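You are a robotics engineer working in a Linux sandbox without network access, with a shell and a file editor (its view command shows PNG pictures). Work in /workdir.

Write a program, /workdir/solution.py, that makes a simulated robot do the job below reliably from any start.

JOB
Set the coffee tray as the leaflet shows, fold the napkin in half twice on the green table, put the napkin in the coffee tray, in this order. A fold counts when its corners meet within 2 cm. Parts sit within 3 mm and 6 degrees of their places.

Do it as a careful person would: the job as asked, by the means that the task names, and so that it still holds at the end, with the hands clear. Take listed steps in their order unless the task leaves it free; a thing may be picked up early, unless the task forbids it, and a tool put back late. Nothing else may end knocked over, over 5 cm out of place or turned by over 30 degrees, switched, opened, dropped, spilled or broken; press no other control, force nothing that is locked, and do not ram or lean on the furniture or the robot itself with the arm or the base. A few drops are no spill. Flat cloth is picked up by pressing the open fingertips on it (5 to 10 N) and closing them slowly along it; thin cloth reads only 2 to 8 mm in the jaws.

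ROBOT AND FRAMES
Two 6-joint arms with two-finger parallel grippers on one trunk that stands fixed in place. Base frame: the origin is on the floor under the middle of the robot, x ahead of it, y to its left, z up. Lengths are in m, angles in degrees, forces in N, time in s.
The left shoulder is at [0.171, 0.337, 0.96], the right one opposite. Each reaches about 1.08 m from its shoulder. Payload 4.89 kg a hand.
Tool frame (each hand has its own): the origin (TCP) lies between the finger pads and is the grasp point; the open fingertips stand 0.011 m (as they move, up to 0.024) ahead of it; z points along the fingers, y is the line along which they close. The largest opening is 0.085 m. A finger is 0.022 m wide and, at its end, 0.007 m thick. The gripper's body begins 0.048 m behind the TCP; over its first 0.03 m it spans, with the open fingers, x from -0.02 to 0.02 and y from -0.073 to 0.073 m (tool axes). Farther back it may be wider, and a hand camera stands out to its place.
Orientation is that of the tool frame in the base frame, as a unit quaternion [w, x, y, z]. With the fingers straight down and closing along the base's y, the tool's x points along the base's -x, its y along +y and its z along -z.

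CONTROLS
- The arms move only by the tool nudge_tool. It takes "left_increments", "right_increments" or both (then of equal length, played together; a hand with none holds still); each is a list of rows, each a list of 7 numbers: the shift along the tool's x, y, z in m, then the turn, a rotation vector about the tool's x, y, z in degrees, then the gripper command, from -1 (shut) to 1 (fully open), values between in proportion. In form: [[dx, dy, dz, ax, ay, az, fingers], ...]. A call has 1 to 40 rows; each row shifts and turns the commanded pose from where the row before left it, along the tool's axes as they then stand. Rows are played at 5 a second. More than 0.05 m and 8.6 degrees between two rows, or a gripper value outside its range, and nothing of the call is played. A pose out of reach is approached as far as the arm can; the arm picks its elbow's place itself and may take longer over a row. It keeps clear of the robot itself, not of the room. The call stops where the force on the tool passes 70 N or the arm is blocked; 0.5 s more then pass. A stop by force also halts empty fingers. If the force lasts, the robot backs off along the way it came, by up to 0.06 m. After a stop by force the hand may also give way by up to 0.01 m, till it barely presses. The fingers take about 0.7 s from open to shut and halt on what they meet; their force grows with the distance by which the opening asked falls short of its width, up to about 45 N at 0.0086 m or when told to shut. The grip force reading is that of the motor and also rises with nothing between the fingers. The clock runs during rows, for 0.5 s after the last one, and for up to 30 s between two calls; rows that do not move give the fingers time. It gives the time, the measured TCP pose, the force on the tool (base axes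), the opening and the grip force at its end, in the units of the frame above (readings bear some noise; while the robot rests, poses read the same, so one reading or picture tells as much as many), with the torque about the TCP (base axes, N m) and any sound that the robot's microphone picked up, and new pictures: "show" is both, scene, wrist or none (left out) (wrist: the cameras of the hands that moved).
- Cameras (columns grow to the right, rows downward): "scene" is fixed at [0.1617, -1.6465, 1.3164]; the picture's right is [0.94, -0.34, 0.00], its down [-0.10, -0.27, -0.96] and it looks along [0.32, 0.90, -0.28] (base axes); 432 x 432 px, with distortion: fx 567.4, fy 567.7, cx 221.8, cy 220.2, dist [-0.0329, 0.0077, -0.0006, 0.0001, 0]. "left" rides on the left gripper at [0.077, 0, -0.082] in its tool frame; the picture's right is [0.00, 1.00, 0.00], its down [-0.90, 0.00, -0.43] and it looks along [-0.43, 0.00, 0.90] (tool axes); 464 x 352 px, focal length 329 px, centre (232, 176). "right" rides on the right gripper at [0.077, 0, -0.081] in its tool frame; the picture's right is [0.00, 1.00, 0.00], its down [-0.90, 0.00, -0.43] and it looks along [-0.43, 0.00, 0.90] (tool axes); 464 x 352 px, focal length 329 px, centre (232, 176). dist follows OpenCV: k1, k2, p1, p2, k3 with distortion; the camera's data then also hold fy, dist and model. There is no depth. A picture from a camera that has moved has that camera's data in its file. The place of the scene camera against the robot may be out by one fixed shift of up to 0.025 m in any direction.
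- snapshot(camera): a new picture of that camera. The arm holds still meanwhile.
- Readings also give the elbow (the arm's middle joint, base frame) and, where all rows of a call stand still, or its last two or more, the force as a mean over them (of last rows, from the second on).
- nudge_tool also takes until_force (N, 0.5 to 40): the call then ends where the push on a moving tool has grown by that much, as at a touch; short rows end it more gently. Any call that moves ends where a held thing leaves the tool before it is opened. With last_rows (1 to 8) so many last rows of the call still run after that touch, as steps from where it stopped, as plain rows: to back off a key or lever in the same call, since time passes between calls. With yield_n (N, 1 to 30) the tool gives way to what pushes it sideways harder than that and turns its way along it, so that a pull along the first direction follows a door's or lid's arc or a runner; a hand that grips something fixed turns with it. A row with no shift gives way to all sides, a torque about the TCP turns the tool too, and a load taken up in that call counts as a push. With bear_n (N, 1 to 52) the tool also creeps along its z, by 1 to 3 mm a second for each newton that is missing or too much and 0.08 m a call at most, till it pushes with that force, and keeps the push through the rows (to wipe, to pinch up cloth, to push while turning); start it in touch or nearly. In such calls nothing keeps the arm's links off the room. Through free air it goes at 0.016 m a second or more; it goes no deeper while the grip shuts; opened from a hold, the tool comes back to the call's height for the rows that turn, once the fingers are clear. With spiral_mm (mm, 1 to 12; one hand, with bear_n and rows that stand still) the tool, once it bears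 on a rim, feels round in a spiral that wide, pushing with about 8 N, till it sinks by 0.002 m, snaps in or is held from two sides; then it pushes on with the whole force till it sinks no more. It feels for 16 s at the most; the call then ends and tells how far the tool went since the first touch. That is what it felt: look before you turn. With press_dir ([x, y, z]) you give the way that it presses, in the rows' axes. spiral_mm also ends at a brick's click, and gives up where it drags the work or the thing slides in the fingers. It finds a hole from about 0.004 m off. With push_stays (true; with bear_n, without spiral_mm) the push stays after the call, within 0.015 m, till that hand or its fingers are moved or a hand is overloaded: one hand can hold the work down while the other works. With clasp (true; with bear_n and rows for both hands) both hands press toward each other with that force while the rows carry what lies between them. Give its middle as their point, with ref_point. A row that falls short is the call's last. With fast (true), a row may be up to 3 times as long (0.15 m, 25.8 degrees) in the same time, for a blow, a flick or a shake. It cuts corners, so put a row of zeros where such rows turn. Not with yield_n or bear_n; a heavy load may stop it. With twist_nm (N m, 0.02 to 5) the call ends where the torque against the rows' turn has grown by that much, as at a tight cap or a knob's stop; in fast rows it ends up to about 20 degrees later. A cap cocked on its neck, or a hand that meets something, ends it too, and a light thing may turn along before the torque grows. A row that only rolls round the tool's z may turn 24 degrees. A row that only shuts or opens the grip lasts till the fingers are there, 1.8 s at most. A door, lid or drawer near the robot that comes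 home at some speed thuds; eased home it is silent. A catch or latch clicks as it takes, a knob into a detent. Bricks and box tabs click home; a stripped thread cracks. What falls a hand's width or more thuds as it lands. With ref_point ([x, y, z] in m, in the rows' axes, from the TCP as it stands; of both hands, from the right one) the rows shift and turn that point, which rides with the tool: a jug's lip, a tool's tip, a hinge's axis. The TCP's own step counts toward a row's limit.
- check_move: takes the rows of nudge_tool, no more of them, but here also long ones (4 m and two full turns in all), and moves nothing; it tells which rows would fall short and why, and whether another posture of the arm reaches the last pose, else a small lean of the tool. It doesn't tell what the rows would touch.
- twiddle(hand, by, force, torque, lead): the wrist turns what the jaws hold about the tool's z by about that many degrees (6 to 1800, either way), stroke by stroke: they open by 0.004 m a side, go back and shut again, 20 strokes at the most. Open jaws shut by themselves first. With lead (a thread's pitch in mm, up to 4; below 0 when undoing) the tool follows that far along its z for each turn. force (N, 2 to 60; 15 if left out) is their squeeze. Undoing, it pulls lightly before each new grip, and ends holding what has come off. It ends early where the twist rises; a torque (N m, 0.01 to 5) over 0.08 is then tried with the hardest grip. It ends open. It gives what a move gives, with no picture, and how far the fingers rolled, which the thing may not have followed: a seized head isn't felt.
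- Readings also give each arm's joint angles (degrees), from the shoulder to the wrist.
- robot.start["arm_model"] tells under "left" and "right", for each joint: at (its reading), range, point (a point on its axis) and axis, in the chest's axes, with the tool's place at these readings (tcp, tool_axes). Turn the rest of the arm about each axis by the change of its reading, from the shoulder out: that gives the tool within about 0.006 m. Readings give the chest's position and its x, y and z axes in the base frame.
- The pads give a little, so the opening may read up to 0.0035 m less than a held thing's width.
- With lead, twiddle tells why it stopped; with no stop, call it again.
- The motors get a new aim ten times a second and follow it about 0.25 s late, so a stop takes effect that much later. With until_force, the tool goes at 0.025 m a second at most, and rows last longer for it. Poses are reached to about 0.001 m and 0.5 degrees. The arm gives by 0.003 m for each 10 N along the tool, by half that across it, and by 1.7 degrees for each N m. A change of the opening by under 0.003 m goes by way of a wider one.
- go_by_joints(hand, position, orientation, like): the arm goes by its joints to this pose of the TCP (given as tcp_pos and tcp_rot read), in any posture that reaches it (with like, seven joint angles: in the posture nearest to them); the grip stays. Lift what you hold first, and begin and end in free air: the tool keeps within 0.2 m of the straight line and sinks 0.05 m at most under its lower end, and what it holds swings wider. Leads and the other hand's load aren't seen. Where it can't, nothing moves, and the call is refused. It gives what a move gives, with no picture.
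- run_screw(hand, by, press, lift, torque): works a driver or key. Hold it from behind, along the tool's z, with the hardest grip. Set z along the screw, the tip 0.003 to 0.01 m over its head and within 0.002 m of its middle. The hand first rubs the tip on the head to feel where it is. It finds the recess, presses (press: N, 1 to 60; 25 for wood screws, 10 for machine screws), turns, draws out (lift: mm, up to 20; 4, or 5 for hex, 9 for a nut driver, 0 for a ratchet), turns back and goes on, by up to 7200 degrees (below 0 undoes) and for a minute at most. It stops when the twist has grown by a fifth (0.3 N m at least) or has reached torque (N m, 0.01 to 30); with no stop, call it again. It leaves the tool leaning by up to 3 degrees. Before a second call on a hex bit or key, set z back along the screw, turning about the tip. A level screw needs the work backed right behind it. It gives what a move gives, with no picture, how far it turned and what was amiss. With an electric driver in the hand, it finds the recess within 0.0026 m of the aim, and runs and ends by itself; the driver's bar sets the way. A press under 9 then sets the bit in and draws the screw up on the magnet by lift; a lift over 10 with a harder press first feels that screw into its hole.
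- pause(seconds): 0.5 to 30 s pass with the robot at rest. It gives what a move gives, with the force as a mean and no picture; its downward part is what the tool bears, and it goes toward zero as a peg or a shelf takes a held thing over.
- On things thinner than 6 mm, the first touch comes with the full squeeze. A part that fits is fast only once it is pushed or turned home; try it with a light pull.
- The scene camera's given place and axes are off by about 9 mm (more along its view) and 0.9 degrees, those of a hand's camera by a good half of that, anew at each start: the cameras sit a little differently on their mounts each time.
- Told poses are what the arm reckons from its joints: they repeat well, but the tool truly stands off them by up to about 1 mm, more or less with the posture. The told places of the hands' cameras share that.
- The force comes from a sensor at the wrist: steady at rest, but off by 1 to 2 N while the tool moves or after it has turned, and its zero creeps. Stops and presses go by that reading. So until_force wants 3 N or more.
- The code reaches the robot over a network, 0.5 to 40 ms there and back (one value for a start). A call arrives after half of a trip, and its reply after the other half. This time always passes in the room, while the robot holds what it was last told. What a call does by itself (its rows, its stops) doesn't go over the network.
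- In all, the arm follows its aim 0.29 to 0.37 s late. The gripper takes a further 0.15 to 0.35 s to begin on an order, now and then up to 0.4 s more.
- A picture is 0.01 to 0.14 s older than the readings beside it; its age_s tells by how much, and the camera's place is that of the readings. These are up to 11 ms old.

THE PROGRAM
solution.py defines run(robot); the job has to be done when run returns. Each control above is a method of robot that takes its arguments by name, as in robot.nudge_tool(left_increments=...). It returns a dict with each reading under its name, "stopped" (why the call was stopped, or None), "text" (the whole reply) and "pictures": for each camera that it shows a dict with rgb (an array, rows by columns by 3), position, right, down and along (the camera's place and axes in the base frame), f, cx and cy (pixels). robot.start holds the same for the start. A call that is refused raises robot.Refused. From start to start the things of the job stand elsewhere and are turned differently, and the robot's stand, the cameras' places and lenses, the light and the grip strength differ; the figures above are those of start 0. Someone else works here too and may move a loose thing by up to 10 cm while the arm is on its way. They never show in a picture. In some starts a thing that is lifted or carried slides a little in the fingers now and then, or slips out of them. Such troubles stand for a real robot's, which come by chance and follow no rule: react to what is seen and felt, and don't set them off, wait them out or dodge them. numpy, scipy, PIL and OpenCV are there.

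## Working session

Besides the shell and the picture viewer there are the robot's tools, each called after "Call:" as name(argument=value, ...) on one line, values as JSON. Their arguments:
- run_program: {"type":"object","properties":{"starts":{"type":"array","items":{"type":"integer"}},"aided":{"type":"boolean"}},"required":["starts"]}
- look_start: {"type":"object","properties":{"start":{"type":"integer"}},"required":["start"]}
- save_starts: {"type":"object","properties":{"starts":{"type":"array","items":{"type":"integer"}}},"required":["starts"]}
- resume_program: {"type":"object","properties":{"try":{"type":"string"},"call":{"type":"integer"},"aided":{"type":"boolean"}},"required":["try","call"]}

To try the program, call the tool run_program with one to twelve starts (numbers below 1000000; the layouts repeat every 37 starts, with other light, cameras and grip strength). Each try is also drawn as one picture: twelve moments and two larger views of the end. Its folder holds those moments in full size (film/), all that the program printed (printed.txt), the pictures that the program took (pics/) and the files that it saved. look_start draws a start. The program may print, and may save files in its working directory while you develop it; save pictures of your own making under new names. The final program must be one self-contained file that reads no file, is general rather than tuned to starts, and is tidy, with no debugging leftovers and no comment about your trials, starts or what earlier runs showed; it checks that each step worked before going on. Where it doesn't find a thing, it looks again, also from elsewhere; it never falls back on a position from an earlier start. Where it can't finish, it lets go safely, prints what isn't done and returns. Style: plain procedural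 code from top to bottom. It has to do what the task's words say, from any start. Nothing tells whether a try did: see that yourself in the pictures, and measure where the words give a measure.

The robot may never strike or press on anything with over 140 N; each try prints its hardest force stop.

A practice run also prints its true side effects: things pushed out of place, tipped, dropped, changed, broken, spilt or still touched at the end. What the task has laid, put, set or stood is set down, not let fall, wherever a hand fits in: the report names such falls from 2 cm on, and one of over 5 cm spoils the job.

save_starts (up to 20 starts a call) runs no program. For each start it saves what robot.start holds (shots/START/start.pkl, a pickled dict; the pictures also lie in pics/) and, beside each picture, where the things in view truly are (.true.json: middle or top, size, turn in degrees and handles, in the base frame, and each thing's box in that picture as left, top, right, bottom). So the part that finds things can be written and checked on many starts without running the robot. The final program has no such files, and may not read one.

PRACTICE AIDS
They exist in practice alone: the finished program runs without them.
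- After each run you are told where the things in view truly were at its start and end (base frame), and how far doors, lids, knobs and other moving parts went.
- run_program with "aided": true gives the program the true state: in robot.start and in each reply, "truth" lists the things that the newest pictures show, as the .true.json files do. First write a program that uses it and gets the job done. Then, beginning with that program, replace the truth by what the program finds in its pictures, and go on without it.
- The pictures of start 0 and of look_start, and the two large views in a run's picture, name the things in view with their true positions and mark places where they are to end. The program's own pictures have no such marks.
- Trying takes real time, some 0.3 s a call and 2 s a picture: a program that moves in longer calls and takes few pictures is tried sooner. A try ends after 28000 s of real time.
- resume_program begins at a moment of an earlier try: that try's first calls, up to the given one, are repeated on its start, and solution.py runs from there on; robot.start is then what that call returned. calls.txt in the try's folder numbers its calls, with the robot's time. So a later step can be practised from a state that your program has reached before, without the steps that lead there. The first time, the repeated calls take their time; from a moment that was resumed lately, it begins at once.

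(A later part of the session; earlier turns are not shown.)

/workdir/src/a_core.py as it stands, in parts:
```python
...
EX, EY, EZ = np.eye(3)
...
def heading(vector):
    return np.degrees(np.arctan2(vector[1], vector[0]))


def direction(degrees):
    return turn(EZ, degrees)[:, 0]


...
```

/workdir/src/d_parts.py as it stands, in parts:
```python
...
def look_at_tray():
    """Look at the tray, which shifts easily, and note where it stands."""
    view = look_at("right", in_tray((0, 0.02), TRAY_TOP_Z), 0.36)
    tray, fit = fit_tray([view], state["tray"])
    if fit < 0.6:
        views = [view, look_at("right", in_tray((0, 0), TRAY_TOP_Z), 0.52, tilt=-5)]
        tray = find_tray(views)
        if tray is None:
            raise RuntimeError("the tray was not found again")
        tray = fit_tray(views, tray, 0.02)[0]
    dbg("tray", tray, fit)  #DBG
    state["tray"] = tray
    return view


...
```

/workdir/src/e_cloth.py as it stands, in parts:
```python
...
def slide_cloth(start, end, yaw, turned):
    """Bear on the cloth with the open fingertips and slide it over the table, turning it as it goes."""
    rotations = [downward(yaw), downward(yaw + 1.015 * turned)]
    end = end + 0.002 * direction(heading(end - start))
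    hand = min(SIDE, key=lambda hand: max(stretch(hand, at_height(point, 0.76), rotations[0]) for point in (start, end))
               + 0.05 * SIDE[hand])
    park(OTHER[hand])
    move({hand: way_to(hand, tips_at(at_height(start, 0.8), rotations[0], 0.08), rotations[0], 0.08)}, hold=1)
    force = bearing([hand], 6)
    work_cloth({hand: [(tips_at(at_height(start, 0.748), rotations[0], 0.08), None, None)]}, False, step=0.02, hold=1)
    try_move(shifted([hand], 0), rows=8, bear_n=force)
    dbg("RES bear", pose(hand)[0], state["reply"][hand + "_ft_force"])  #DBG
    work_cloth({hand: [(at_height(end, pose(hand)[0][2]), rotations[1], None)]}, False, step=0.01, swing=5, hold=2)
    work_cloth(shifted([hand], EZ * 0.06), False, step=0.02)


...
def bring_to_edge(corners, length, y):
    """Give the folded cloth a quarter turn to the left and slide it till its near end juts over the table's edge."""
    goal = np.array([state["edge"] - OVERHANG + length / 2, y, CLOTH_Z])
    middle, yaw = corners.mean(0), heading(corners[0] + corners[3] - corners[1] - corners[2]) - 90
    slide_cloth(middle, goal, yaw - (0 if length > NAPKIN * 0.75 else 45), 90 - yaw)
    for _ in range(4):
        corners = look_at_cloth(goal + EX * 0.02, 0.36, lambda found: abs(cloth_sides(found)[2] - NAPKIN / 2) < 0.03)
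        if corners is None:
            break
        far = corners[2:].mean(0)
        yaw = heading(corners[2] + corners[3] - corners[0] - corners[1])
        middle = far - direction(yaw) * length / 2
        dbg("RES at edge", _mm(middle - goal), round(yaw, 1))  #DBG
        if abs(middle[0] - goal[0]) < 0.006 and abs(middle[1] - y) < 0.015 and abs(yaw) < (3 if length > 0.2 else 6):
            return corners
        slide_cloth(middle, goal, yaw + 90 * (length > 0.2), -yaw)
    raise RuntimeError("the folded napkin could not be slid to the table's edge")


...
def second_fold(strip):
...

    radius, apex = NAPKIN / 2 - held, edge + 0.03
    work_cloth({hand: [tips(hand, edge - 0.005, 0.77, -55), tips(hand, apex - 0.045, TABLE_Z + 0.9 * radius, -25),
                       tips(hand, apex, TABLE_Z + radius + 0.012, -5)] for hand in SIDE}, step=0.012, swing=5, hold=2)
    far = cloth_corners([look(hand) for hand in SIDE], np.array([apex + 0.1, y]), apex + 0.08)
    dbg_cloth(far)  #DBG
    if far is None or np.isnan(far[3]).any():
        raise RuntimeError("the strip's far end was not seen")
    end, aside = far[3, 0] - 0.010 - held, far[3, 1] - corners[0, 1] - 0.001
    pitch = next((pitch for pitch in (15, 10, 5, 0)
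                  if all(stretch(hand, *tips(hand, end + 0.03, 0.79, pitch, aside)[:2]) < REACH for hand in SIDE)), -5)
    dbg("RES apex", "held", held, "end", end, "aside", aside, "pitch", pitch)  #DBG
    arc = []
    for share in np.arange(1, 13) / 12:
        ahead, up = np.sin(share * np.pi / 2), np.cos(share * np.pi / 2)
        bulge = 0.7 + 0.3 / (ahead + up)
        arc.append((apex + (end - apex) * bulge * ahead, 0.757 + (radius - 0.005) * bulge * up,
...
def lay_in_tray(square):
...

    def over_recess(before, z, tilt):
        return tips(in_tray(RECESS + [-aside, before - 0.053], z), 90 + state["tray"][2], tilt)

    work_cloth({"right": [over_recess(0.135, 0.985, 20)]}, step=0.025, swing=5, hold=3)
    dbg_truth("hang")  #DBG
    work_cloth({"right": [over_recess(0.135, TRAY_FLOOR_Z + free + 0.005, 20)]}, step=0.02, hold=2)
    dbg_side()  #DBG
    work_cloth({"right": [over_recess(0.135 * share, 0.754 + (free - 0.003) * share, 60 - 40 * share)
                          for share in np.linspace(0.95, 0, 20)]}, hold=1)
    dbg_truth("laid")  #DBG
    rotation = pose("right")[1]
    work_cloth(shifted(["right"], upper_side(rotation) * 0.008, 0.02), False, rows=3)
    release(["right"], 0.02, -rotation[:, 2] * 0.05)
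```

View /workdir/dev/m.png

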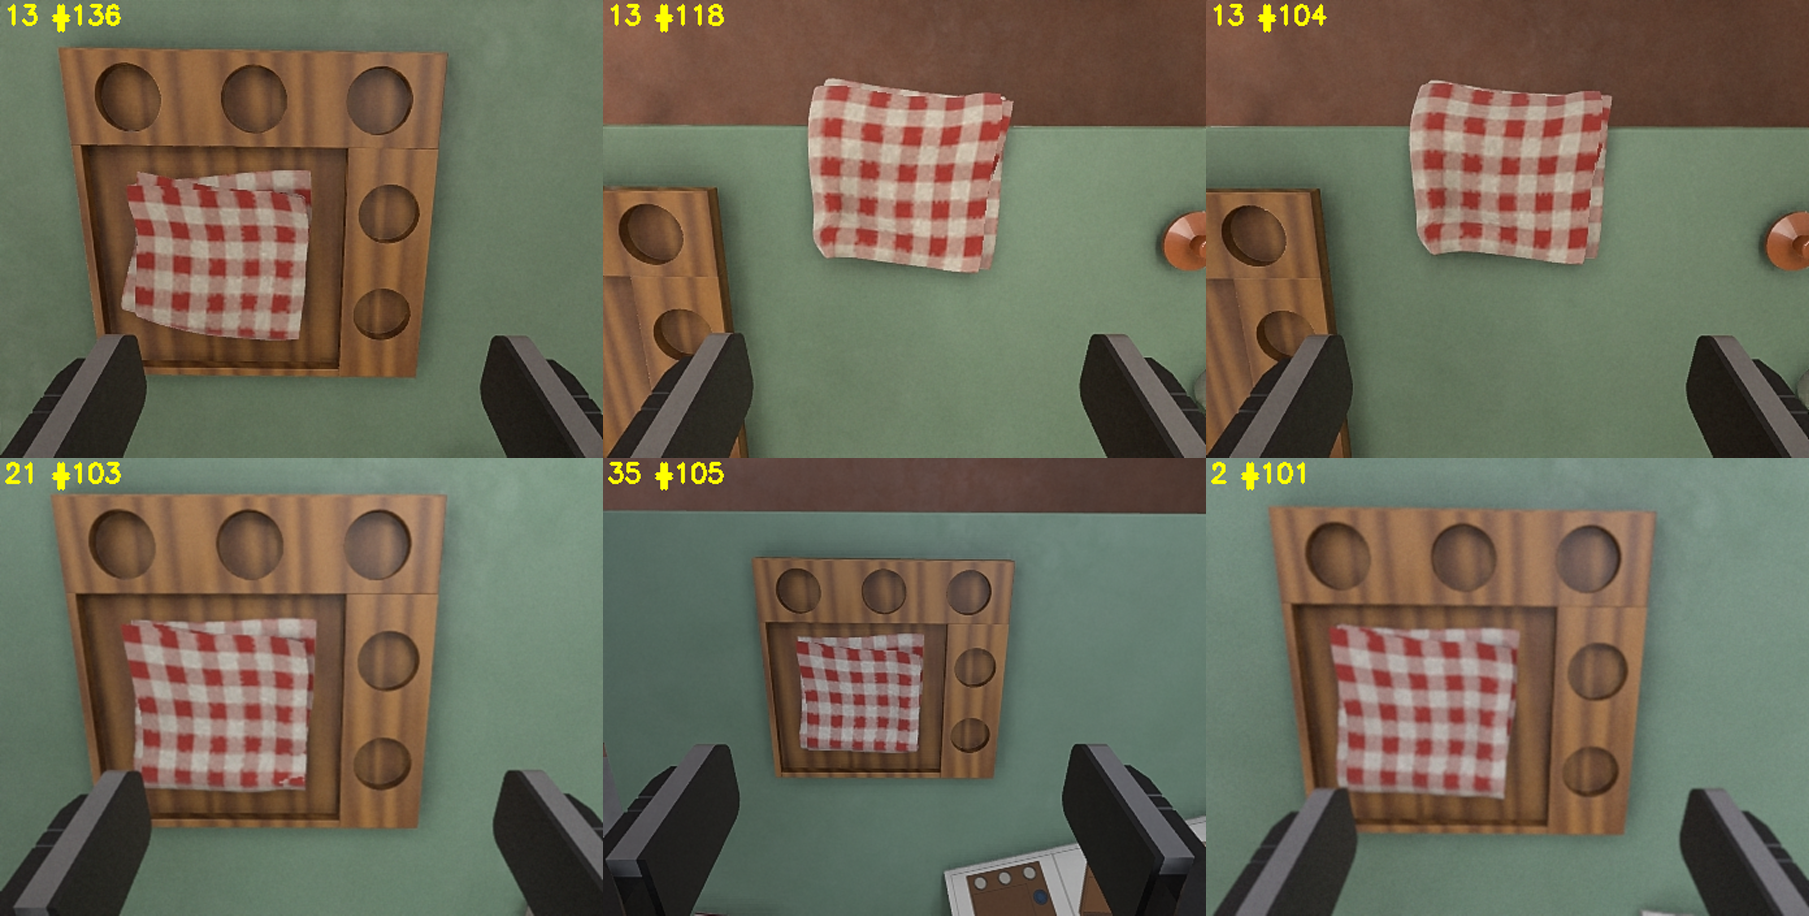

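```bash
cd /workdir; python - <<'EOF'
p='src/e_cloth.py'; s=open(p).read()
s=s.replace("0.754 + (free - 0.003) * share, 60 - 40 * share)","0.757 + (free - 0.006) * share, 47 - 27 * share)")
s=s.replace("    end = end + 0.002 * direction(heading(end - start))\n","")
s=s.replace("slide_cloth(middle, goal, yaw - (0 if","slide_cloth(middle, goal - EX * 0.002, yaw - (0 if")
s=s.replace("slide_cloth(middle, goal, yaw + 90 * (length > 0.2), -yaw)","slide_cloth(middle, goal + EX * 0.003, yaw + 90 * (length > 0.2), -yaw)")
s=s.replace("far[3, 1] - corners[0, 1] - 0.001","far[3, 1] - corners[0, 1] + 0.001")
open(p,'w').write(s)
p='src/d_parts.py'; s=open(p).read()
s=s.replace("if fit < 0.6:","if fit < 0.83:")
open(p,'w').write(s)
EOF
cat dev/x_slip.py; for s in 13 3 4 40 50 8; do echo == $s; grep RES runs/023_start$s/log.txt | cut -c1-150 | head -24; done; sed -n '/found right beaker/,/LOST/p' runs/029_start13/log.txt | cut -c1-170
```

```text
def run(robot):
    state.update(robot=robot, pose={}, green={}, loose=[], placed=[], grip={hand: OPEN for hand in SIDE}, mount={hand: np.zeros(6) for hand in SIDE})
    take_reply(robot.start, {}); dbg_begin(robot); h='left'; park('right')
    seen={(t['name'],*t['centre']) for t in robot.start['truth'] if t['name'] in _KIND}
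    state['loose']=[dict(kind=_KIND[n],foot=np.array([x,y,.74])) for n,x,y,z in sorted(seen)]
    dead=set()
    for i in range(24):
        k=i%len(state['loose']); part=state['loose'][k]; kind=part['kind']; W=PARTS[kind]['width']
        if k in dead: continue
        mode=(i+i//6)%3; H=(.033,.053)[(i//3)%2]
        plan=plan_pick(h,part)
        if not plan: continue
        R=downward(*plan[1:]); p=hold_position(kind,part['foot'],R)
        move({h:way_to(h,p+EZ*.06,R,W+.024)},step=.048,swing=8.4)
        look(h); t=_near(part['foot'],kind)
        if not t or t['tilt']>5 or norm((t['centre']-part['foot'])[:2])>.004:
            if t: part['foot']=at_height(t['centre'],.74)
            dbg('RES moved'); continue
        if try_move({h:[(p,None,None)]},step=.01,until_force=8): continue
        move({h:[(None,None,W-.006)]},rows=4); move({h:[(None,None,(0,W-.011,W-.006)[mode])]},rows=2)
        w0,f0=opening(h),state['reply'][h+'_grasp_force']; t0=state['reply']['time']; ph='lift'
        st=try_move({h:[(p+EZ*H,None,None)]},step=.015,hold=1)
        if not st:
            tops=obstacles(part); best=max(range(0,360,30),key=lambda a:min(.09,min(norm(tops[:,:2]-(part['foot']+direction(a)*s)[:2],1).min() for s in(.03,.06,.1)))-(stretch(h,p+direction(a)*.1,R)>.8))
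            ph='carry'; st=try_move({h:[(p+EZ*H+direction(best)*s,None,None) for s in (.1,0,.1,0)]},step=.02,hold=1)
        t1=state['reply']['time']-t0; w1=opening(h)
        look(h); q,Q=pose(h); t=_near(q,kind)
        drop=t and (q[2]-t['centre'][2])-(p[2]-.74-PARTS[kind]['outline'][-1][0]/2)
        dbg('RES',i,kind,'tilt',plan[2],'mode',mode,'H',H,'w',w0,w1,'f',f0,'drop',t and round(drop*1000),'part tilt',t and t['tilt'],('LOST %s %.1fs off %s'%(ph,t1,t and _mm((t['centre']-q)[:2])) if st else ''))
        if not st: try_move({h:[(p-EZ*.004,None,None)]},step=.005,until_force=4)
        elif t:
            part['foot']=at_height(t['centre'],.74)
            if t['tilt']>5: dead.add(k)
        move({h:[(None,None,W+.02)]},rows=2)
== 13
RES 0 beaker tilt 0 mode 0 H 0.033 w 0.0475 0.0475 f 19.3 drop -1 part tilt 0 
RES 1 beaker tilt 0 mode 1 H 0.033 w 0.0475 0.0475 f 19.3 drop 0 part tilt 0 
RES 2 beaker tilt 0 mode 2 H 0.033 w 0.0471 0.0422 f 12.2 drop 34 part tilt 0 LOST lift 2.5s off [1.4, 1.5]
RES 3 carafe tilt 7 mode 0 H 0.053 w 0.0464 0.0464 f 19.6 drop 1 part tilt 0 
RES moved
RES 5 lid tilt 0 mode 2 H 0.053 w 0.0175 0.0175 f 15.4 drop 1 part tilt 0 
RES 6 beaker tilt 0 mode 1 H 0.033 w 0.0475 0.0475 f 19.3 drop 0 part tilt 0 
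RES 7 beaker tilt 0 mode 2 H 0.033 w 0.0479 0.0479 f 11.5 drop 0 part tilt 0 
RES 8 beaker tilt 0 mode 0 H 0.033 w 0.0464 0.0464 f 19.6 drop 1 part tilt 0 
RES 9 carafe tilt 7 mode 1 H 0.053 w 0.0464 0.0464 f 19.4 drop 3 part tilt 0 
RES 10 sugar pot tilt 14 mode 2 H 0.053 w 0.0479 0.0479 f 11.4 drop 0 part tilt 0 
RES 11 lid tilt 0 mode 0 H 0.053 w 0.0175 0.0175 f 13.2 drop 0 part tilt 0 
RES 12 beaker tilt 0 mode 2 H 0.033 w 0.0475 0.0475 f 11.4 drop 0 part tilt 0 
RES 13 beaker tilt 0 mode 0 H 0.033 w 0.0479 0.0479 f 19.3 drop 0 part tilt 0 
RES 14 beaker tilt 0 mode 1 H 0.033 w 0.0464 0.0464 f 20.0 drop 3 part tilt 0 
RES 15 carafe tilt 7 mode 2 H 0.053 w 0.0464 0.0464 f 9.6 drop 0 part tilt 0 
RES 16 sugar pot tilt 14 mode 0 H 0.053 w 0.0479 0.0479 f 19.2 drop 2 part tilt 0 
RES 17 lid tilt 0 mode 1 H 0.053 w 0.0171 0.0171 f 13.1 drop 0 part tilt 0 
RES 18 beaker tilt 0 mode 0 H 0.033 w 0.0471 0.0471 f 19.0 drop -1 part tilt 0 
RES 19 beaker tilt 0 mode 1 H 0.033 w 0.0479 0.0376 f 19.6 drop 35 part tilt 0 LOST carry 3.9s off [1.7, -4.3]
RES 20 beaker tilt 0 mode 2 H 0.033 w 0.0464 0.0464 f 10.0 drop 24 part tilt 0 
RES 21 carafe tilt 7 mode 0 H 0.053 w 0.0464 0.0464 f 19.5 drop 1 part tilt 0 
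RES 22 sugar pot tilt 14 mode 1 H 0.053 w 0.0479 0.0475 f 19.5 drop 0 part tilt 0 
RES 23 lid tilt 0 mode 2 H 0.053 w 0.0171 0.0171 f 12.8 drop -1 part tilt 0 
== 3
RES 0 beaker tilt 0 mode 0 H 0.033 w 0.0481 0.0481 f 28.2 drop 0 part tilt 0 
RES moved
RES 2 beaker tilt 0 mode 2 H 0.033 w 0.0472 0.0472 f 17.2 drop 0 part tilt 0 
RES 3 carafe tilt 7 mode 0 H 0.053 w 0.0475 0.0475 f 28.4 drop 0 part tilt 0 
RES 4 sugar pot tilt 0 mode 1 H 0.053 w 0.0481 0.0475 f 28.9 drop 1 part tilt 0 
RES 5 lid tilt 0 mode 2 H 0.053 w 0.0173 0.0173 f 28.8 drop -1 part tilt 0 
RES 6 beaker tilt 0 mode 1 H 0.033 w 0.0481 0.0481 f 28.4 drop 0 part tilt 0 
RES moved
RES 8 beaker tilt 0 mode 0 H 0.033 w 0.0472 0.0468 f 28.2 drop 0 part tilt 0 
RES 9 carafe tilt 7 mode 1 H 0.053 w 0.0475 0.0475 f 27.9 drop 0 part tilt 0 
RES 10 sugar pot tilt 0 mode 2 H 0.053 w 0.0475 0.0475 f 17.2 drop 0 part tilt 0 
RES 11 lid tilt 0 mode 0 H 0.053 w 0.0173 0.0173 f 28.6 drop 0 part tilt 0 
RES 12 beaker tilt 0 mode 2 H 0.033 w 0.0481 0.0481 f 22.2 drop 1 part tilt 0 
RES 13 beaker tilt 0 mode 0 H 0.033 w 0.0475 0.0 f 28.0 drop 34 part tilt 1 LOST carry 4.5s off [16.0, -43.2]
RES 14 beaker tilt 0 mode 1 H 0.033 w 0.0468 0.0468 f 28.3 drop 0 part tilt 0 
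RES 15 carafe tilt 7 mode 2 H 0.053 w 0.0475 0.0475 f 17.0 drop 0 part tilt 0 
RES 16 sugar pot tilt 0 mode 0 H 0.053 w 0.0475 0.0475 f 27.9 drop 1 part tilt 0 
RES 17 lid tilt 0 mode 1 H 0.053 w 0.0173 0.0173 f 27.7 drop 0 part tilt 0 
RES 18 beaker tilt 0 mode 0 H 0.033 w 0.0481 0.0481 f 28.2 drop 0 part tilt 0 
RES 19 beaker tilt 0 mode 1 H 0.033 w 0.0481 0.0475 f 28.8 drop 1 part tilt 0 
RES 20 beaker tilt 0 mode 2 H 0.033 w 0.0468 0.0468 f 17.3 drop -1 part tilt 0 
RES 21 carafe tilt 7 mode 0 H 0.053 w 0.0475 0.0475 f 27.8 drop 0 part tilt 0 
RES 22 sugar pot tilt 0 mode 1 H 0.053 w 0.0475 0.0475 f 28.0 drop 0 part tilt 0 
RES 23 lid tilt 0 mode 2 H 0.053 w 0.0173 0.0173 f 22.3 drop 0 part tilt 0 
== 4
RES 0 beaker tilt 0 mode 0 H 0.033 w 0.0479 0.0 f 36.2 drop 36 part tilt 0 LOST carry 3.9s off [14.6, -22.8]
RES 1 beaker tilt 0 mode 1 H 0.033 w 0.0469 0.0469 f 36.3 drop -1 part tilt 0 
RES 2 beaker tilt 0 mode 2 H 0.033 w 0.0479 0.0479 f 21.8 drop 1 part tilt 0 
RES 3 carafe tilt 0 mode 0 H 0.053 w 0.0469 0.0465 f 35.5 drop 3 part tilt 0 
RES 4 sugar pot tilt 0 mode 1 H 0.053 w 0.0465 0.0465 f 36.0 drop 0 part tilt 0 
RES 5 lid tilt 0 mode 2 H 0.053 w 0.0175 0.0175 f 29.0 drop -1 part tilt 0 
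RES moved
RES 7 beaker tilt 0 mode 2 H 0.033 w 0.0465 0.0465 f 18.1 drop 0 part tilt 0 
RES 8 beaker tilt 0 mode 0 H 0.033 w 0.0479 0.0475 f 36.6 drop 28 part tilt 0 
RES 9 carafe tilt 0 mode 1 H 0.053 w 0.0465 0.0465 f 36.6 drop 7 part tilt 0 
RES 10 sugar pot tilt 0 mode 2 H 0.053 w 0.0465 0.0465 f 17.8 drop -1 part tilt 0 
RES 11 lid tilt 0 mode 0 H 0.053 w 0.0175 0.0175 f 25.8 drop -1 part tilt 0 
RES 12 beaker tilt 0 mode 2 H 0.033 w 0.0465 0.0465 f 17.6 drop 0 part tilt 0 
RES 13 beaker tilt 0 mode 0 H 0.033 w 0.0465 0.0465 f 35.6 drop 1 part tilt 0 
RES 14 beaker tilt 0 mode 1 H 0.033 w 0.0475 0.0475 f 36.1 drop 0 part tilt 0 
RES 15 carafe tilt 0 mode 2 H 0.053 w 0.0465 0.0465 f 18.3 drop 4 part tilt 0 
RES 16 sugar pot tilt 0 mode 0 H 0.053 w 0.0465 0.0465 f 35.8 drop 0 part tilt 0 
RES 17 lid tilt 0 mode 1 H 0.053 w 0.0175 0.0175 f 25.2 drop 0 part tilt 0 
RES 18 beaker tilt 0 mode 0 H 0.033 w 0.0465 0.0465 f 35.8 drop 1 part tilt 0 
RES 19 beaker tilt 0 mode 1 H 0.033 w 0.0465 0.0399 f 36.0 drop 34 part tilt 0 LOST carry 2.3s off [1.8, 3.5]
RES 20 beaker tilt 0 mode 2 H 0.033 w 0.0475 0.0475 f 21.2 drop 1 part tilt 0 
RES 21 carafe tilt 0 mode 0 H 0.053 w 0.0465 0.0465 f 35.4 drop -1 part tilt 0 
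RES 22 sugar pot tilt 0 mode 1 H 0.053 w 0.0465 0.0465 f 36.3 drop -1 part tilt 0 
RES 23 lid tilt 0 mode 2 H 0.053 w 0.0175 0.0175 f 31.6 drop 1 part tilt 0 
== 40
RES 0 beaker tilt 0 mode 0 H 0.033 w 0.0481 0.0481 f 20.2 drop 0 part tilt 0 
RES 1 beaker tilt 0 mode 1 H 0.033 w 0.0473 0.0473 f 20.1 drop 0 part tilt 0 
RES 2 beaker tilt 0 mode 2 H 0.033 w 0.0473 0.0464 f 12.4 drop 0 part tilt 0 
RES 3 carafe tilt 7 mode 0 H 0.053 w 0.0475 0.0351 f 20.8 drop 51 part tilt 6 
RES 4 sugar pot tilt 0 mode 1 H 0.053 w 0.0481 0.0375 f 20.5 drop 52 part tilt 0 LOST lift 1.9s off [-0.1, 0.1]
RES 5 lid tilt 0 mode 2 H 0.053 w 0.0173 0.0173 f 15.3 drop 0 part tilt 0 
RES 6 beaker tilt 0 mode 1 H 0.033 w 0.0481 0.0373 f 19.8 drop 34 part tilt 0 LOST lift 2.7s off [0.8, 1.8]
RES 7 beaker tilt 0 mode 2 H 0.033 w 0.0473 0.0473 f 11.9 drop 0 part tilt 0 
RES 8 beaker tilt 0 mode 0 H 0.033 w 0.0464 0.0464 f 20.6 drop -1 part tilt 0 
RES moved
RES 10 sugar pot tilt 0 mode 2 H 0.053 w 0.0481 0.0475 f 12.7 drop 2 part tilt 0 
RES 11 lid tilt 0 mode 0 H 0.053 w 0.0173 0.0173 f 15.5 drop 0 part tilt 0 
RES 12 beaker tilt 0 mode 2 H 0.033 w 0.0481 0.0481 f 12.5 drop 1 part tilt 0 
RES 13 beaker tilt 0 mode 0 H 0.033 w 0.0473 0.0473 f 19.8 drop 0 part tilt 0 
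RES 14 beaker tilt 0 mode 1 H 0.033 w 0.0464 0.0464 f 20.5 drop -1 part tilt 0 
RES 15 carafe tilt 7 mode 2 H 0.053 w 0.0473 0.0473 f 12.1 drop -1 part tilt 0 
RES 16 sugar pot tilt 0 mode 0 H 0.053 w 0.0475 0.0475 f 20.0 drop 0 part tilt 0 
RES 17 lid tilt 0 mode 1 H 0.053 w 0.0173 0.0173 f 15.6 drop 0 part tilt 0 
RES 18 beaker tilt 0 mode 0 H 0.033 w 0.0481 0.0481 f 20.7 drop 1 part tilt 0 
RES 19 beaker tilt 0 mode 1 H 0.033 w 0.0473 0.0473 f 20.5 drop 0 part tilt 0 
RES 20 beaker tilt 0 mode 2 H 0.033 w 0.0464 0.0464 f 10.5 drop 0 part tilt 0 
RES 21 carafe tilt 7 mode 0 H 0.053 w 0.0473 0.0473 f 21.0 drop -1 part tilt 0 
RES 22 sugar pot tilt 0 mode 1 H 0.053 w 0.0475 0.0475 f 20.6 drop 0 part tilt 0 
RES 23 lid tilt 0 mode 2 H 0.053 w 0.0173 0.0105 f 17.6 drop 52 part tilt 132 LOST carry 4.5s off [55.7, 77.1]
== 50
RES 0 beaker tilt 0 mode 0 H 0.033 w 0.0475 0.0475 f 28.3 drop 0 part tilt 0 
RES 1 beaker tilt 0 mode 1 H 0.033 w 0.0475 0.0475 f 28.5 drop -1 part tilt 0 
RES 2 beaker tilt 0 mode 2 H 0.033 w 0.0472 0.0472 f 17.5 drop 1 part tilt 0 
RES 3 carafe tilt 7 mode 0 H 0.053 w 0.0465 0.0465 f 28.1 drop 0 part tilt 0 
RES 4 sugar pot tilt 0 mode 1 H 0.053 w 0.0475 0.0475 f 28.2 drop 0 part tilt 0 
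RES 5 lid tilt 0 mode 2 H 0.053 w 0.0175 0.0175 f 28.8 drop 0 part tilt 0 
RES 6 beaker tilt 0 mode 1 H 0.033 w 0.0475 0.0475 f 28.4 drop -1 part tilt 0 
RES 7 beaker tilt 0 mode 2 H 0.033 w 0.0479 0.0479 f 22.4 drop 0 part tilt 0 
RES 8 beaker tilt 0 mode 0 H 0.033 w 0.0475 0.0475 f 28.5 drop 0 part tilt 0 
RES 9 carafe tilt 7 mode 1 H 0.053 w 0.0465 0.0465 f 28.7 drop 1 part tilt 0 
RES 10 sugar pot tilt 0 mode 2 H 0.053 w 0.0475 0.0475 f 22.7 drop 0 part tilt 0 
RES 11 lid tilt 0 mode 0 H 0.053 w 0.0175 0.0175 f 25.1 drop 0 part tilt 0 
RES 12 beaker tilt 0 mode 2 H 0.033 w 0.0475 0.0475 f 22.6 drop 0 part tilt 0 
RES 13 beaker tilt 0 mode 0 H 0.033 w 0.0475 0.0475 f 28.4 drop 0 part tilt 0 
RES 14 beaker tilt 0 mode 1 H 0.033 w 0.0472 0.0472 f 28.7 drop 0 part tilt 0 
RES 15 carafe tilt 7 mode 2 H 0.053 w 0.0465 0.0465 f 16.9 drop 1 part tilt 0 
RES 16 sugar pot tilt 0 mode 0 H 0.053 w 0.0475 0.0475 f 27.9 drop 0 part tilt 0 
RES 17 lid tilt 0 mode 1 H 0.053 w 0.0175 0.0175 f 28.4 drop 0 part tilt 0 
RES 18 beaker tilt 0 mode 0 H 0.033 w 0.0475 0.0475 f 28.4 drop 0 part tilt 0 
RES 19 beaker tilt 0 mode 1 H 0.033 w 0.0475 0.0475 f 28.3 drop 1 part tilt 0 
RES 20 beaker tilt 0 mode 2 H 0.033 w 0.0472 0.0472 f 17.6 drop 0 part tilt 0 
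RES 21 carafe tilt 7 mode 0 H 0.053 w 0.0465 0.0465 f 27.9 drop 0 part tilt 0 
RES 22 sugar pot tilt 0 mode 1 H 0.053 w 0.0475 0.0475 f 28.5 drop 0 part tilt 0 
RES 23 lid tilt 0 mode 2 H 0.053 w 0.0175 0.0175 f 29.3 drop 0 part tilt 0 
== 8
RES 0 beaker tilt 0 mode 0 H 0.033 w 0.0464 0.0464 f 19.3 drop 0 part tilt 0 
RES 1 beaker tilt 0 mode 1 H 0.033 w 0.0467 0.0467 f 19.1 drop 0 part tilt 0 
RES 2 beaker tilt 0 mode 2 H 0.033 w 0.0481 0.0481 f 13.6 drop 0 part tilt 0 
RES 3 carafe tilt 0 mode 0 H 0.053 w 0.0481 0.0477 f 19.0 drop 0 part tilt 0 
RES 4 sugar pot tilt 0 mode 1 H 0.053 w 0.0481 0.0481 f 19.8 drop 0 part tilt 1 
RES 5 lid tilt 0 mode 2 H 0.053 w 0.0177 0.0177 f 15.0 drop 0 part tilt 0 
RES 6 beaker tilt 0 mode 1 H 0.033 w 0.0464 0.0464 f 19.2 drop 30 part tilt 0 
RES 7 beaker tilt 0 mode 2 H 0.033 w 0.0467 0.0467 f 11.7 drop 0 part tilt 0 
RES 8 beaker tilt 0 mode 0 H 0.033 w 0.0481 0.0 f 19.5 drop 37 part tilt 0 LOST carry 4.0s off [-10.2, 20.4]
RES 9 carafe tilt 0 mode 1 H 0.053 w 0.0471 0.0372 f 18.9 drop 51 part tilt 5 LOST carry 2.3s off [4.9, -4.1]
RES 10 sugar pot tilt 0 mode 2 H 0.053 w 0.0481 0.0481 f 13.8 drop 0 part tilt 0 
RES 11 lid tilt 0 mode 0 H 0.053 w 0.0173 0.0173 f 19.3 drop 0 part tilt 3 
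RES 12 beaker tilt 0 mode 2 H 0.033 w 0.0464 0.0464 f 9.6 drop 1 part tilt 0 
RES 13 beaker tilt 0 mode 0 H 0.033 w 0.0467 0.0467 f 18.9 drop 0 part tilt 0 
RES 14 beaker tilt 0 mode 1 H 0.033 w 0.0471 0.0471 f 19.4 drop 1 part tilt 0 
RES 15 carafe tilt 0 mode 2 H 0.053 w 0.0464 0.0464 f 9.7 drop 9 part tilt 0 
RES 16 sugar pot tilt 0 mode 0 H 0.053 w 0.0481 0.0477 f 19.7 drop 0 part tilt 0 
RES 17 lid tilt 0 mode 1 H 0.053 w 0.0173 0.0173 f 19.9 drop 0 part tilt 0 
RES 18 beaker tilt 0 mode 0 H 0.033 w 0.0464 0.0464 f 19.6 drop 0 part tilt 0 
RES 19 beaker tilt 0 mode 1 H 0.033 w 0.0467 0.0467 f 19.3 drop -1 part tilt 0 
RES 20 beaker tilt 0 mode 2 H 0.033 w 0.0471 0.0464 f 11.2 drop 3 part tilt 0 
RES 21 carafe tilt 0 mode 0 H 0.053 w 0.0464 0.0464 f 19.4 drop 0 part tilt 0 
RES 22 sugar pot tilt 0 mode 1 H 0.053 w 0.0477 0.0477 f 18.9 drop 0 part tilt 0 
RES 23 lid tilt 0 mode 2 H 0.053 w 0.0173 0.0091 f 13.8 drop 52 part tilt 0 LOST carry 4.2s off [66.0, -9.1]
RES found right beaker [0.7151 0.2196] fit 0.89 plan [ 0.016 44.101  7.   ] err [0.1, 3.6]
  #167 297.6 right [0.7146 0.2192 0.8547] -> [0.7137, 0.2192, 0.8544] [0.0, -0.9, 0.3] 0.0726 0.0 
  #168 301.2 right [0.7146 0.2192 0.7847] -> [0.7152, 0.2188, 0.785] [0.0, -0.2, -0.4] 0.0726 0.2 {'until_force': 8}
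  #169 303.8 right [0.7148 0.219  0.7848] -> [0.7153, 0.2187, 0.7852] [-0.3, 0.5, -0.2] 0.0471 19.1 
  #170 picture right
RES    gripped #170 w 0.0471 ([3.3, -1.4, 16.7], 0) 
  #171 305.2 right [0.7146 0.2192 0.8267] -> [0.7139, 0.2188, 0.8262] [-0.2, -0.1, -1.5] 0.0471 18.8 
  #172 picture right
RES    carried 0.0 #172 w 0.0471 ([3.8, 0.2, 17.2], 0) 
  #173 308.6 right [ 0.7452 -0.0816  0.8267] -> [0.7332, 0.0324, 0.8281] [0.0, 0.4, -0.2] 0.0372 0.0 
  stopped stopped in row 15 (right hand): the held thing left the tool; the commanded pose is now the measured one
RES LOST beaker [0.7338 0.0328 0.7833] stopped in row 15 (right hand): the held thing left the tool; the commanded pose is now the measured one
```

```bash
cd /workdir && wc -l src/*.py dev/*.py && ls runs | tail -20 && cat src/a_core.py
```

```text
   243 src/a_core.py
   296 src/b_vision.py
   105 src/c_survey.py
   295 src/d_parts.py
   302 src/e_cloth.py
    55 src/z_main.py
     9 dev/build.py
    53 dev/cal.py
     5 dev/crop.py
    57 dev/dbg.py
    28 dev/lib0.py
   135 dev/lib1.py
   179 dev/lib2.py
   195 dev/lib3.py
    22 dev/meas.py
    16 dev/mont.py
    39 dev/off.py
     9 dev/pv.py
    10 dev/sheet.py
    29 dev/t1.py
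    25 dev/t10.py
    17 dev/t11.py
    15 dev/t12.py
    24 dev/t13.py
    12 dev/t14.py
    14 dev/t15.py
    10 dev/t16.py
    17 dev/t17.py
    11 dev/t18.py
    26 dev/t19.py
    18 dev/t2.py
    25 dev/t20.py
    11 dev/t21.py
    11 dev/t22.py
     9 dev/t23.py
    20 dev/t3.py
    15 dev/t4.py
    14 dev/t5.py
    14 dev/t6.py
    12 dev/t7.py
    17 dev/t8.py
     4 dev/t9.py
    12 dev/u.py
     9 dev/x_cloth.py
    28 dev/x_drop.py
    17 dev/x_pinch.py
    34 dev/x_slip.py
  2523 total
028_start2
028_start22
028_start4
028_start5
028_start6
028_start7
028_start8
028_start9
029_start0
029_start13
029_start16
029_start17
029_start2
029_start3
030_start13
030_start17
030_start2
030_start21
030_start35
030_start8
"""Set the coffee tray, fold the napkin twice and lay it in the tray.

Lengths are in metres and angles in degrees, in the robot's base frame.
"""
import cv2
import numpy as np
from scipy.optimize import least_squares
from scipy.spatial.transform import Rotation

EX, EY, EZ = np.eye(3)
RING = np.array([(np.cos(angle), np.sin(angle), 0) for angle in np.radians(np.arange(0, 360, 5))])
SIDE = {"left": 1, "right": -1}
OTHER = {"left": "right", "right": "left"}
OPEN = 0.085
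REACH = 0.80
CAMERA_PLACE = np.array([0.077, 0.0, -0.082])
CAMERA_ALONG = np.array([-0.43, 0.0, 0.903])

TABLE_Z = 0.74
CLOTH_Z = 0.7412
TRAY_FLOOR_Z = 0.746
TRAY_TOP_Z = 0.758
TRAVEL_Z = 0.89

# The tray in its own frame.
TRAY_HALF = np.array([0.138, 0.143])
RECESS = np.array([0.031, -0.031])
RECESS_HALF = np.array([0.098, 0.103])
POCKET_RADIUS = 0.025

# The leaflet's steps: the part, its place in the tray and the height of its foot there.
LEAFLET = [
    ("sugar pot", (0.075, 0.108), TRAY_FLOOR_Z),
    ("lid", (0.075, 0.108), TRAY_FLOOR_Z + 0.039),
    ("carafe", (-0.015, 0.108), TRAY_FLOOR_Z),
    ("beaker", (-0.103, 0.0947), TRAY_FLOOR_Z),
    ("beaker", (-0.103, 0.0), TRAY_FLOOR_Z),
    ("beaker", (-0.103, -0.0947), TRAY_FLOOR_Z),
]

# Each part: its colour, its height and the radius of its top; the width and height of the hold, and how far
# the fingertips reach past it; the opening at which the fingertips bear on its top.
PARTS = {
    "sugar pot": dict(colour="clay", height=0.0455, mouth=0.024, width=0.048, hold=0.034, past=0.012, press=0.036),
    "lid": dict(colour="clay", height=0.030, mouth=0.008, width=0.017, hold=0.024, past=0.006, press=0.0),
    "carafe": dict(colour="blue", height=0.0855, mouth=0.0175, width=0.048, hold=0.037, past=0.010, press=0.022),
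    "beaker": dict(colour="white", height=0.0555, mouth=0.024, width=0.048, hold=0.038, past=0.015, press=0.036),
}
PART_RADIUS = 0.0245
CLEAR = 0.62

NAPKIN = 0.303
STRIP_LENGTH = 0.304
SQUARE_LENGTH = 0.145
PINCH = 0.046
OVERHANG = 0.031
SHORT = 0.004

state = {}


# ---------------------------------------------------------------- geometry

def norm(vector, axis=None):
    return np.linalg.norm(vector, axis=axis)


def turn(axis, degrees):
    return Rotation.from_rotvec(np.radians(degrees) * np.asarray(axis, float)).as_matrix()


def heading(vector):
    return np.degrees(np.arctan2(vector[1], vector[0]))


def direction(degrees):
    return turn(EZ, degrees)[:, 0]


def at_height(point, z):
    return np.array([point[0], point[1], z])


def downward(yaw=0.0, tilt=0.0):
    """Fingers down, leaning toward the heading `yaw`; the camera sits behind them."""
    return turn(EZ, yaw) @ turn(EY, 180 - tilt)


def tip_lead(opening):
    """How far the fingertips stand ahead of the TCP."""
    return float(np.interp(opening, [0.02, 0.04, 0.06, OPEN], [0.024, 0.0222, 0.0187, 0.011]))


def tips_at(point, rotation, width):
    """The TCP's place when the lowest edge of the fingertips is at this point."""
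    return point - rotation[:, 2] * tip_lead(width) + 0.011 * rotation[:, 0] * np.clip(20 * rotation[2, 0], -1, 1)


def stretch(hand, position, rotation):
    """The span from shoulder to wrist that a pose asks of the arm."""
    wrist = position - 0.242 * rotation[:, 2] - [0.06, 0.42 * SIDE[hand], 0.96]
    angle = np.arctan2(wrist[1], wrist[0]) + SIDE[hand] * np.arcsin(0.134 / max(np.hypot(*wrist[:2]), 0.135))
    outward = np.array([np.cos(angle), np.sin(angle), 0])
    link = np.cross(rotation[:, 2], np.cross(EZ, outward))
    joint = wrist - 0.1 * link / norm(link)
    return np.hypot(joint @ outward, joint[2])


def from_shoulder(hand, point):
    return heading(np.asarray(point)[:2] - [0.06, 0.42 * SIDE[hand]])


def in_tray(place, z, tray=None):
    x, y, yaw = state["tray"] if tray is None else tray
    return np.array([x, y, 0]) + turn(EZ, yaw) @ at_height(place, z)


def outside(points, middle, yaw, half):
    """How far points lie outside a turned rectangle; below zero inside it."""
    return (abs((points[..., :2] - middle[:2]) @ turn(EZ, yaw)[:2, :2]) - half).max(-1)


def off_tray(points):
    return outside(points, state["tray"], state["tray"][2], TRAY_HALF)


def on_ground(points):
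    """The feet of parts that would stand at these points: on the table, on the tray or in the next place to fill."""
    in_recess = outside(points, in_tray(RECESS, 0), state["tray"][2], RECESS_HALF) < -0.015
    z = np.where(in_recess, TRAY_FLOOR_Z, np.where(off_tray(points) < 0, TRAY_TOP_Z, TABLE_Z))
    for _, place, level in LEAFLET[len(state["placed"]):][:1]:
        z = np.where(norm((points - in_tray(place, 0))[..., :2], -1) < 0.006, level, z)
    return np.concatenate([points[..., :2], z[..., None]], -1)


# ------------------------------------------------------------------ motion

def pose(hand):
    return state["pose"][hand]


def opening(hand):
    return state["reply"][hand + "_gripper_width"]


def take_reply(reply, asked):
    """Keep the newest readings and an estimate of each hand's commanded pose."""
    state["reply"] = reply
    for hand in SIDE:
        position = np.array(reply[hand + "_tcp_pos"], float)
        rotation = Rotation.from_quat(np.roll(reply[hand + "_tcp_rot"], -1)).as_matrix()
        if hand in asked and not reply["stopped"]:
            shift = position - asked[hand][0]
            twist = Rotation.from_matrix(asked[hand][1].T @ rotation).as_rotvec()
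            if norm(shift) < 0.0015 and norm(twist) < 0.012:
                position = asked[hand][0] + 0.35 * shift
                rotation = asked[hand][1] @ Rotation.from_rotvec(0.35 * twist).as_matrix()
        state["pose"][hand] = position, rotation


def play(paths, **options):
    """Run each hand through its list of (position, rotation, opening); tell why it stopped, if it did."""
    length = len(next(iter(paths.values())))
    for first in range(0, length, 38):
        rows, asked = {}, {}
        for hand, path in paths.items():
            position, rotation = pose(hand)
            rows[hand + "_increments"] = []
            for goal, aim, width in path[first:first + 38]:
                rows[hand + "_increments"].append([
                    *(rotation.T @ (goal - position)).tolist(),
                    *Rotation.from_matrix(rotation.T @ aim).as_rotvec(degrees=True).tolist(),
                    float(np.clip(2 * width / OPEN - 1, -1, 1))])
                position, rotation = goal, aim
            asked[hand] = position, rotation
            state["grip"][hand] = width
        take_reply(state["robot"].nudge_tool(**rows, **options), asked)
        dbg_call(asked, options)  #DBG
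        if state["reply"]["stopped"]:
            return state["reply"]["stopped"]
        if not options and any(norm(pose(hand)[0] - asked[hand][0]) > 0.015 for hand in paths):
            return "out of reach"
    return None


def line(start, end, count):
    """`count` even steps from one (position, rotation, opening) to another."""
    twist = Rotation.from_matrix(start[1].T @ end[1]).as_rotvec()
    return [(start[0] + (end[0] - start[0]) * t, start[1] @ Rotation.from_rotvec(twist * t).as_matrix(),
             start[2] + (end[2] - start[2]) * t) for t in np.arange(1, count + 1) / count]


def route(stops, step=0.04, swing=7.5, rows=1, hold=0):
    """Paths for the hands through their lists of stops; None keeps what the stop before had."""
    paths = {hand: [] for hand in stops}
    last = {hand: (*pose(hand), state["grip"][hand]) for hand in stops}
    for goals in zip(*stops.values()):
        goals = {hand: tuple(old if new is None else np.asarray(new, float) for old, new in zip(last[hand], goal))
                 for hand, goal in zip(stops, goals)}
        count = rows
        for hand, goal in goals.items():
            angle = np.degrees(Rotation.from_matrix(last[hand][1].T @ goal[1]).magnitude())
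            count = max(count, int(np.ceil(max(norm(goal[0] - last[hand][0]) / step, angle / swing))))
        for hand in stops:
            paths[hand] += line(last[hand], goals[hand], count)
        last = goals
    return {hand: path + path[-1:] * hold for hand, path in paths.items()}


def try_move(stops, step=0.04, swing=7.5, rows=1, hold=0, **options):
    return play(route(stops, step, swing, rows, hold), **options)


def move(stops, **options):
    stopped = try_move(stops, **options)
    if stopped:
        raise RuntimeError("a move was cut short: " + stopped)


def yaw_of(rotation):
    return heading(-rotation[:, 0] + rotation[:, 2] * abs(rotation[2, 0]))


def way_to(hand, position, rotation, width=None):
    """Stops that lead up over the things on the table, across and down, turning the wrist through its middle."""
    start, now = pose(hand)
    first, last = (at_height(point, max(TRAVEL_Z, point[2])) for point in (start, position))
    stops = [(first, None, None)] if start[2] < TRAVEL_Z - 0.002 else []
    if abs(yaw_of(now) - yaw_of(rotation)) > 150:
        stops.append(((first + last) / 2, downward((yaw_of(now) + yaw_of(rotation)) / 2, 10), width))
    stops.append((last, rotation, width))
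    if position[2] < TRAVEL_Z - 0.002:
        stops.append((position, None, None))
    return stops


def rest_place(hand):
    return np.array([0.5, 0.62 * SIDE[hand], 1.0])


def park(hand):
    if norm(pose(hand)[0] - rest_place(hand)) > 0.02:
        move({hand: way_to(hand, rest_place(hand), downward(), OPEN)}, step=0.048, swing=8.4)
```

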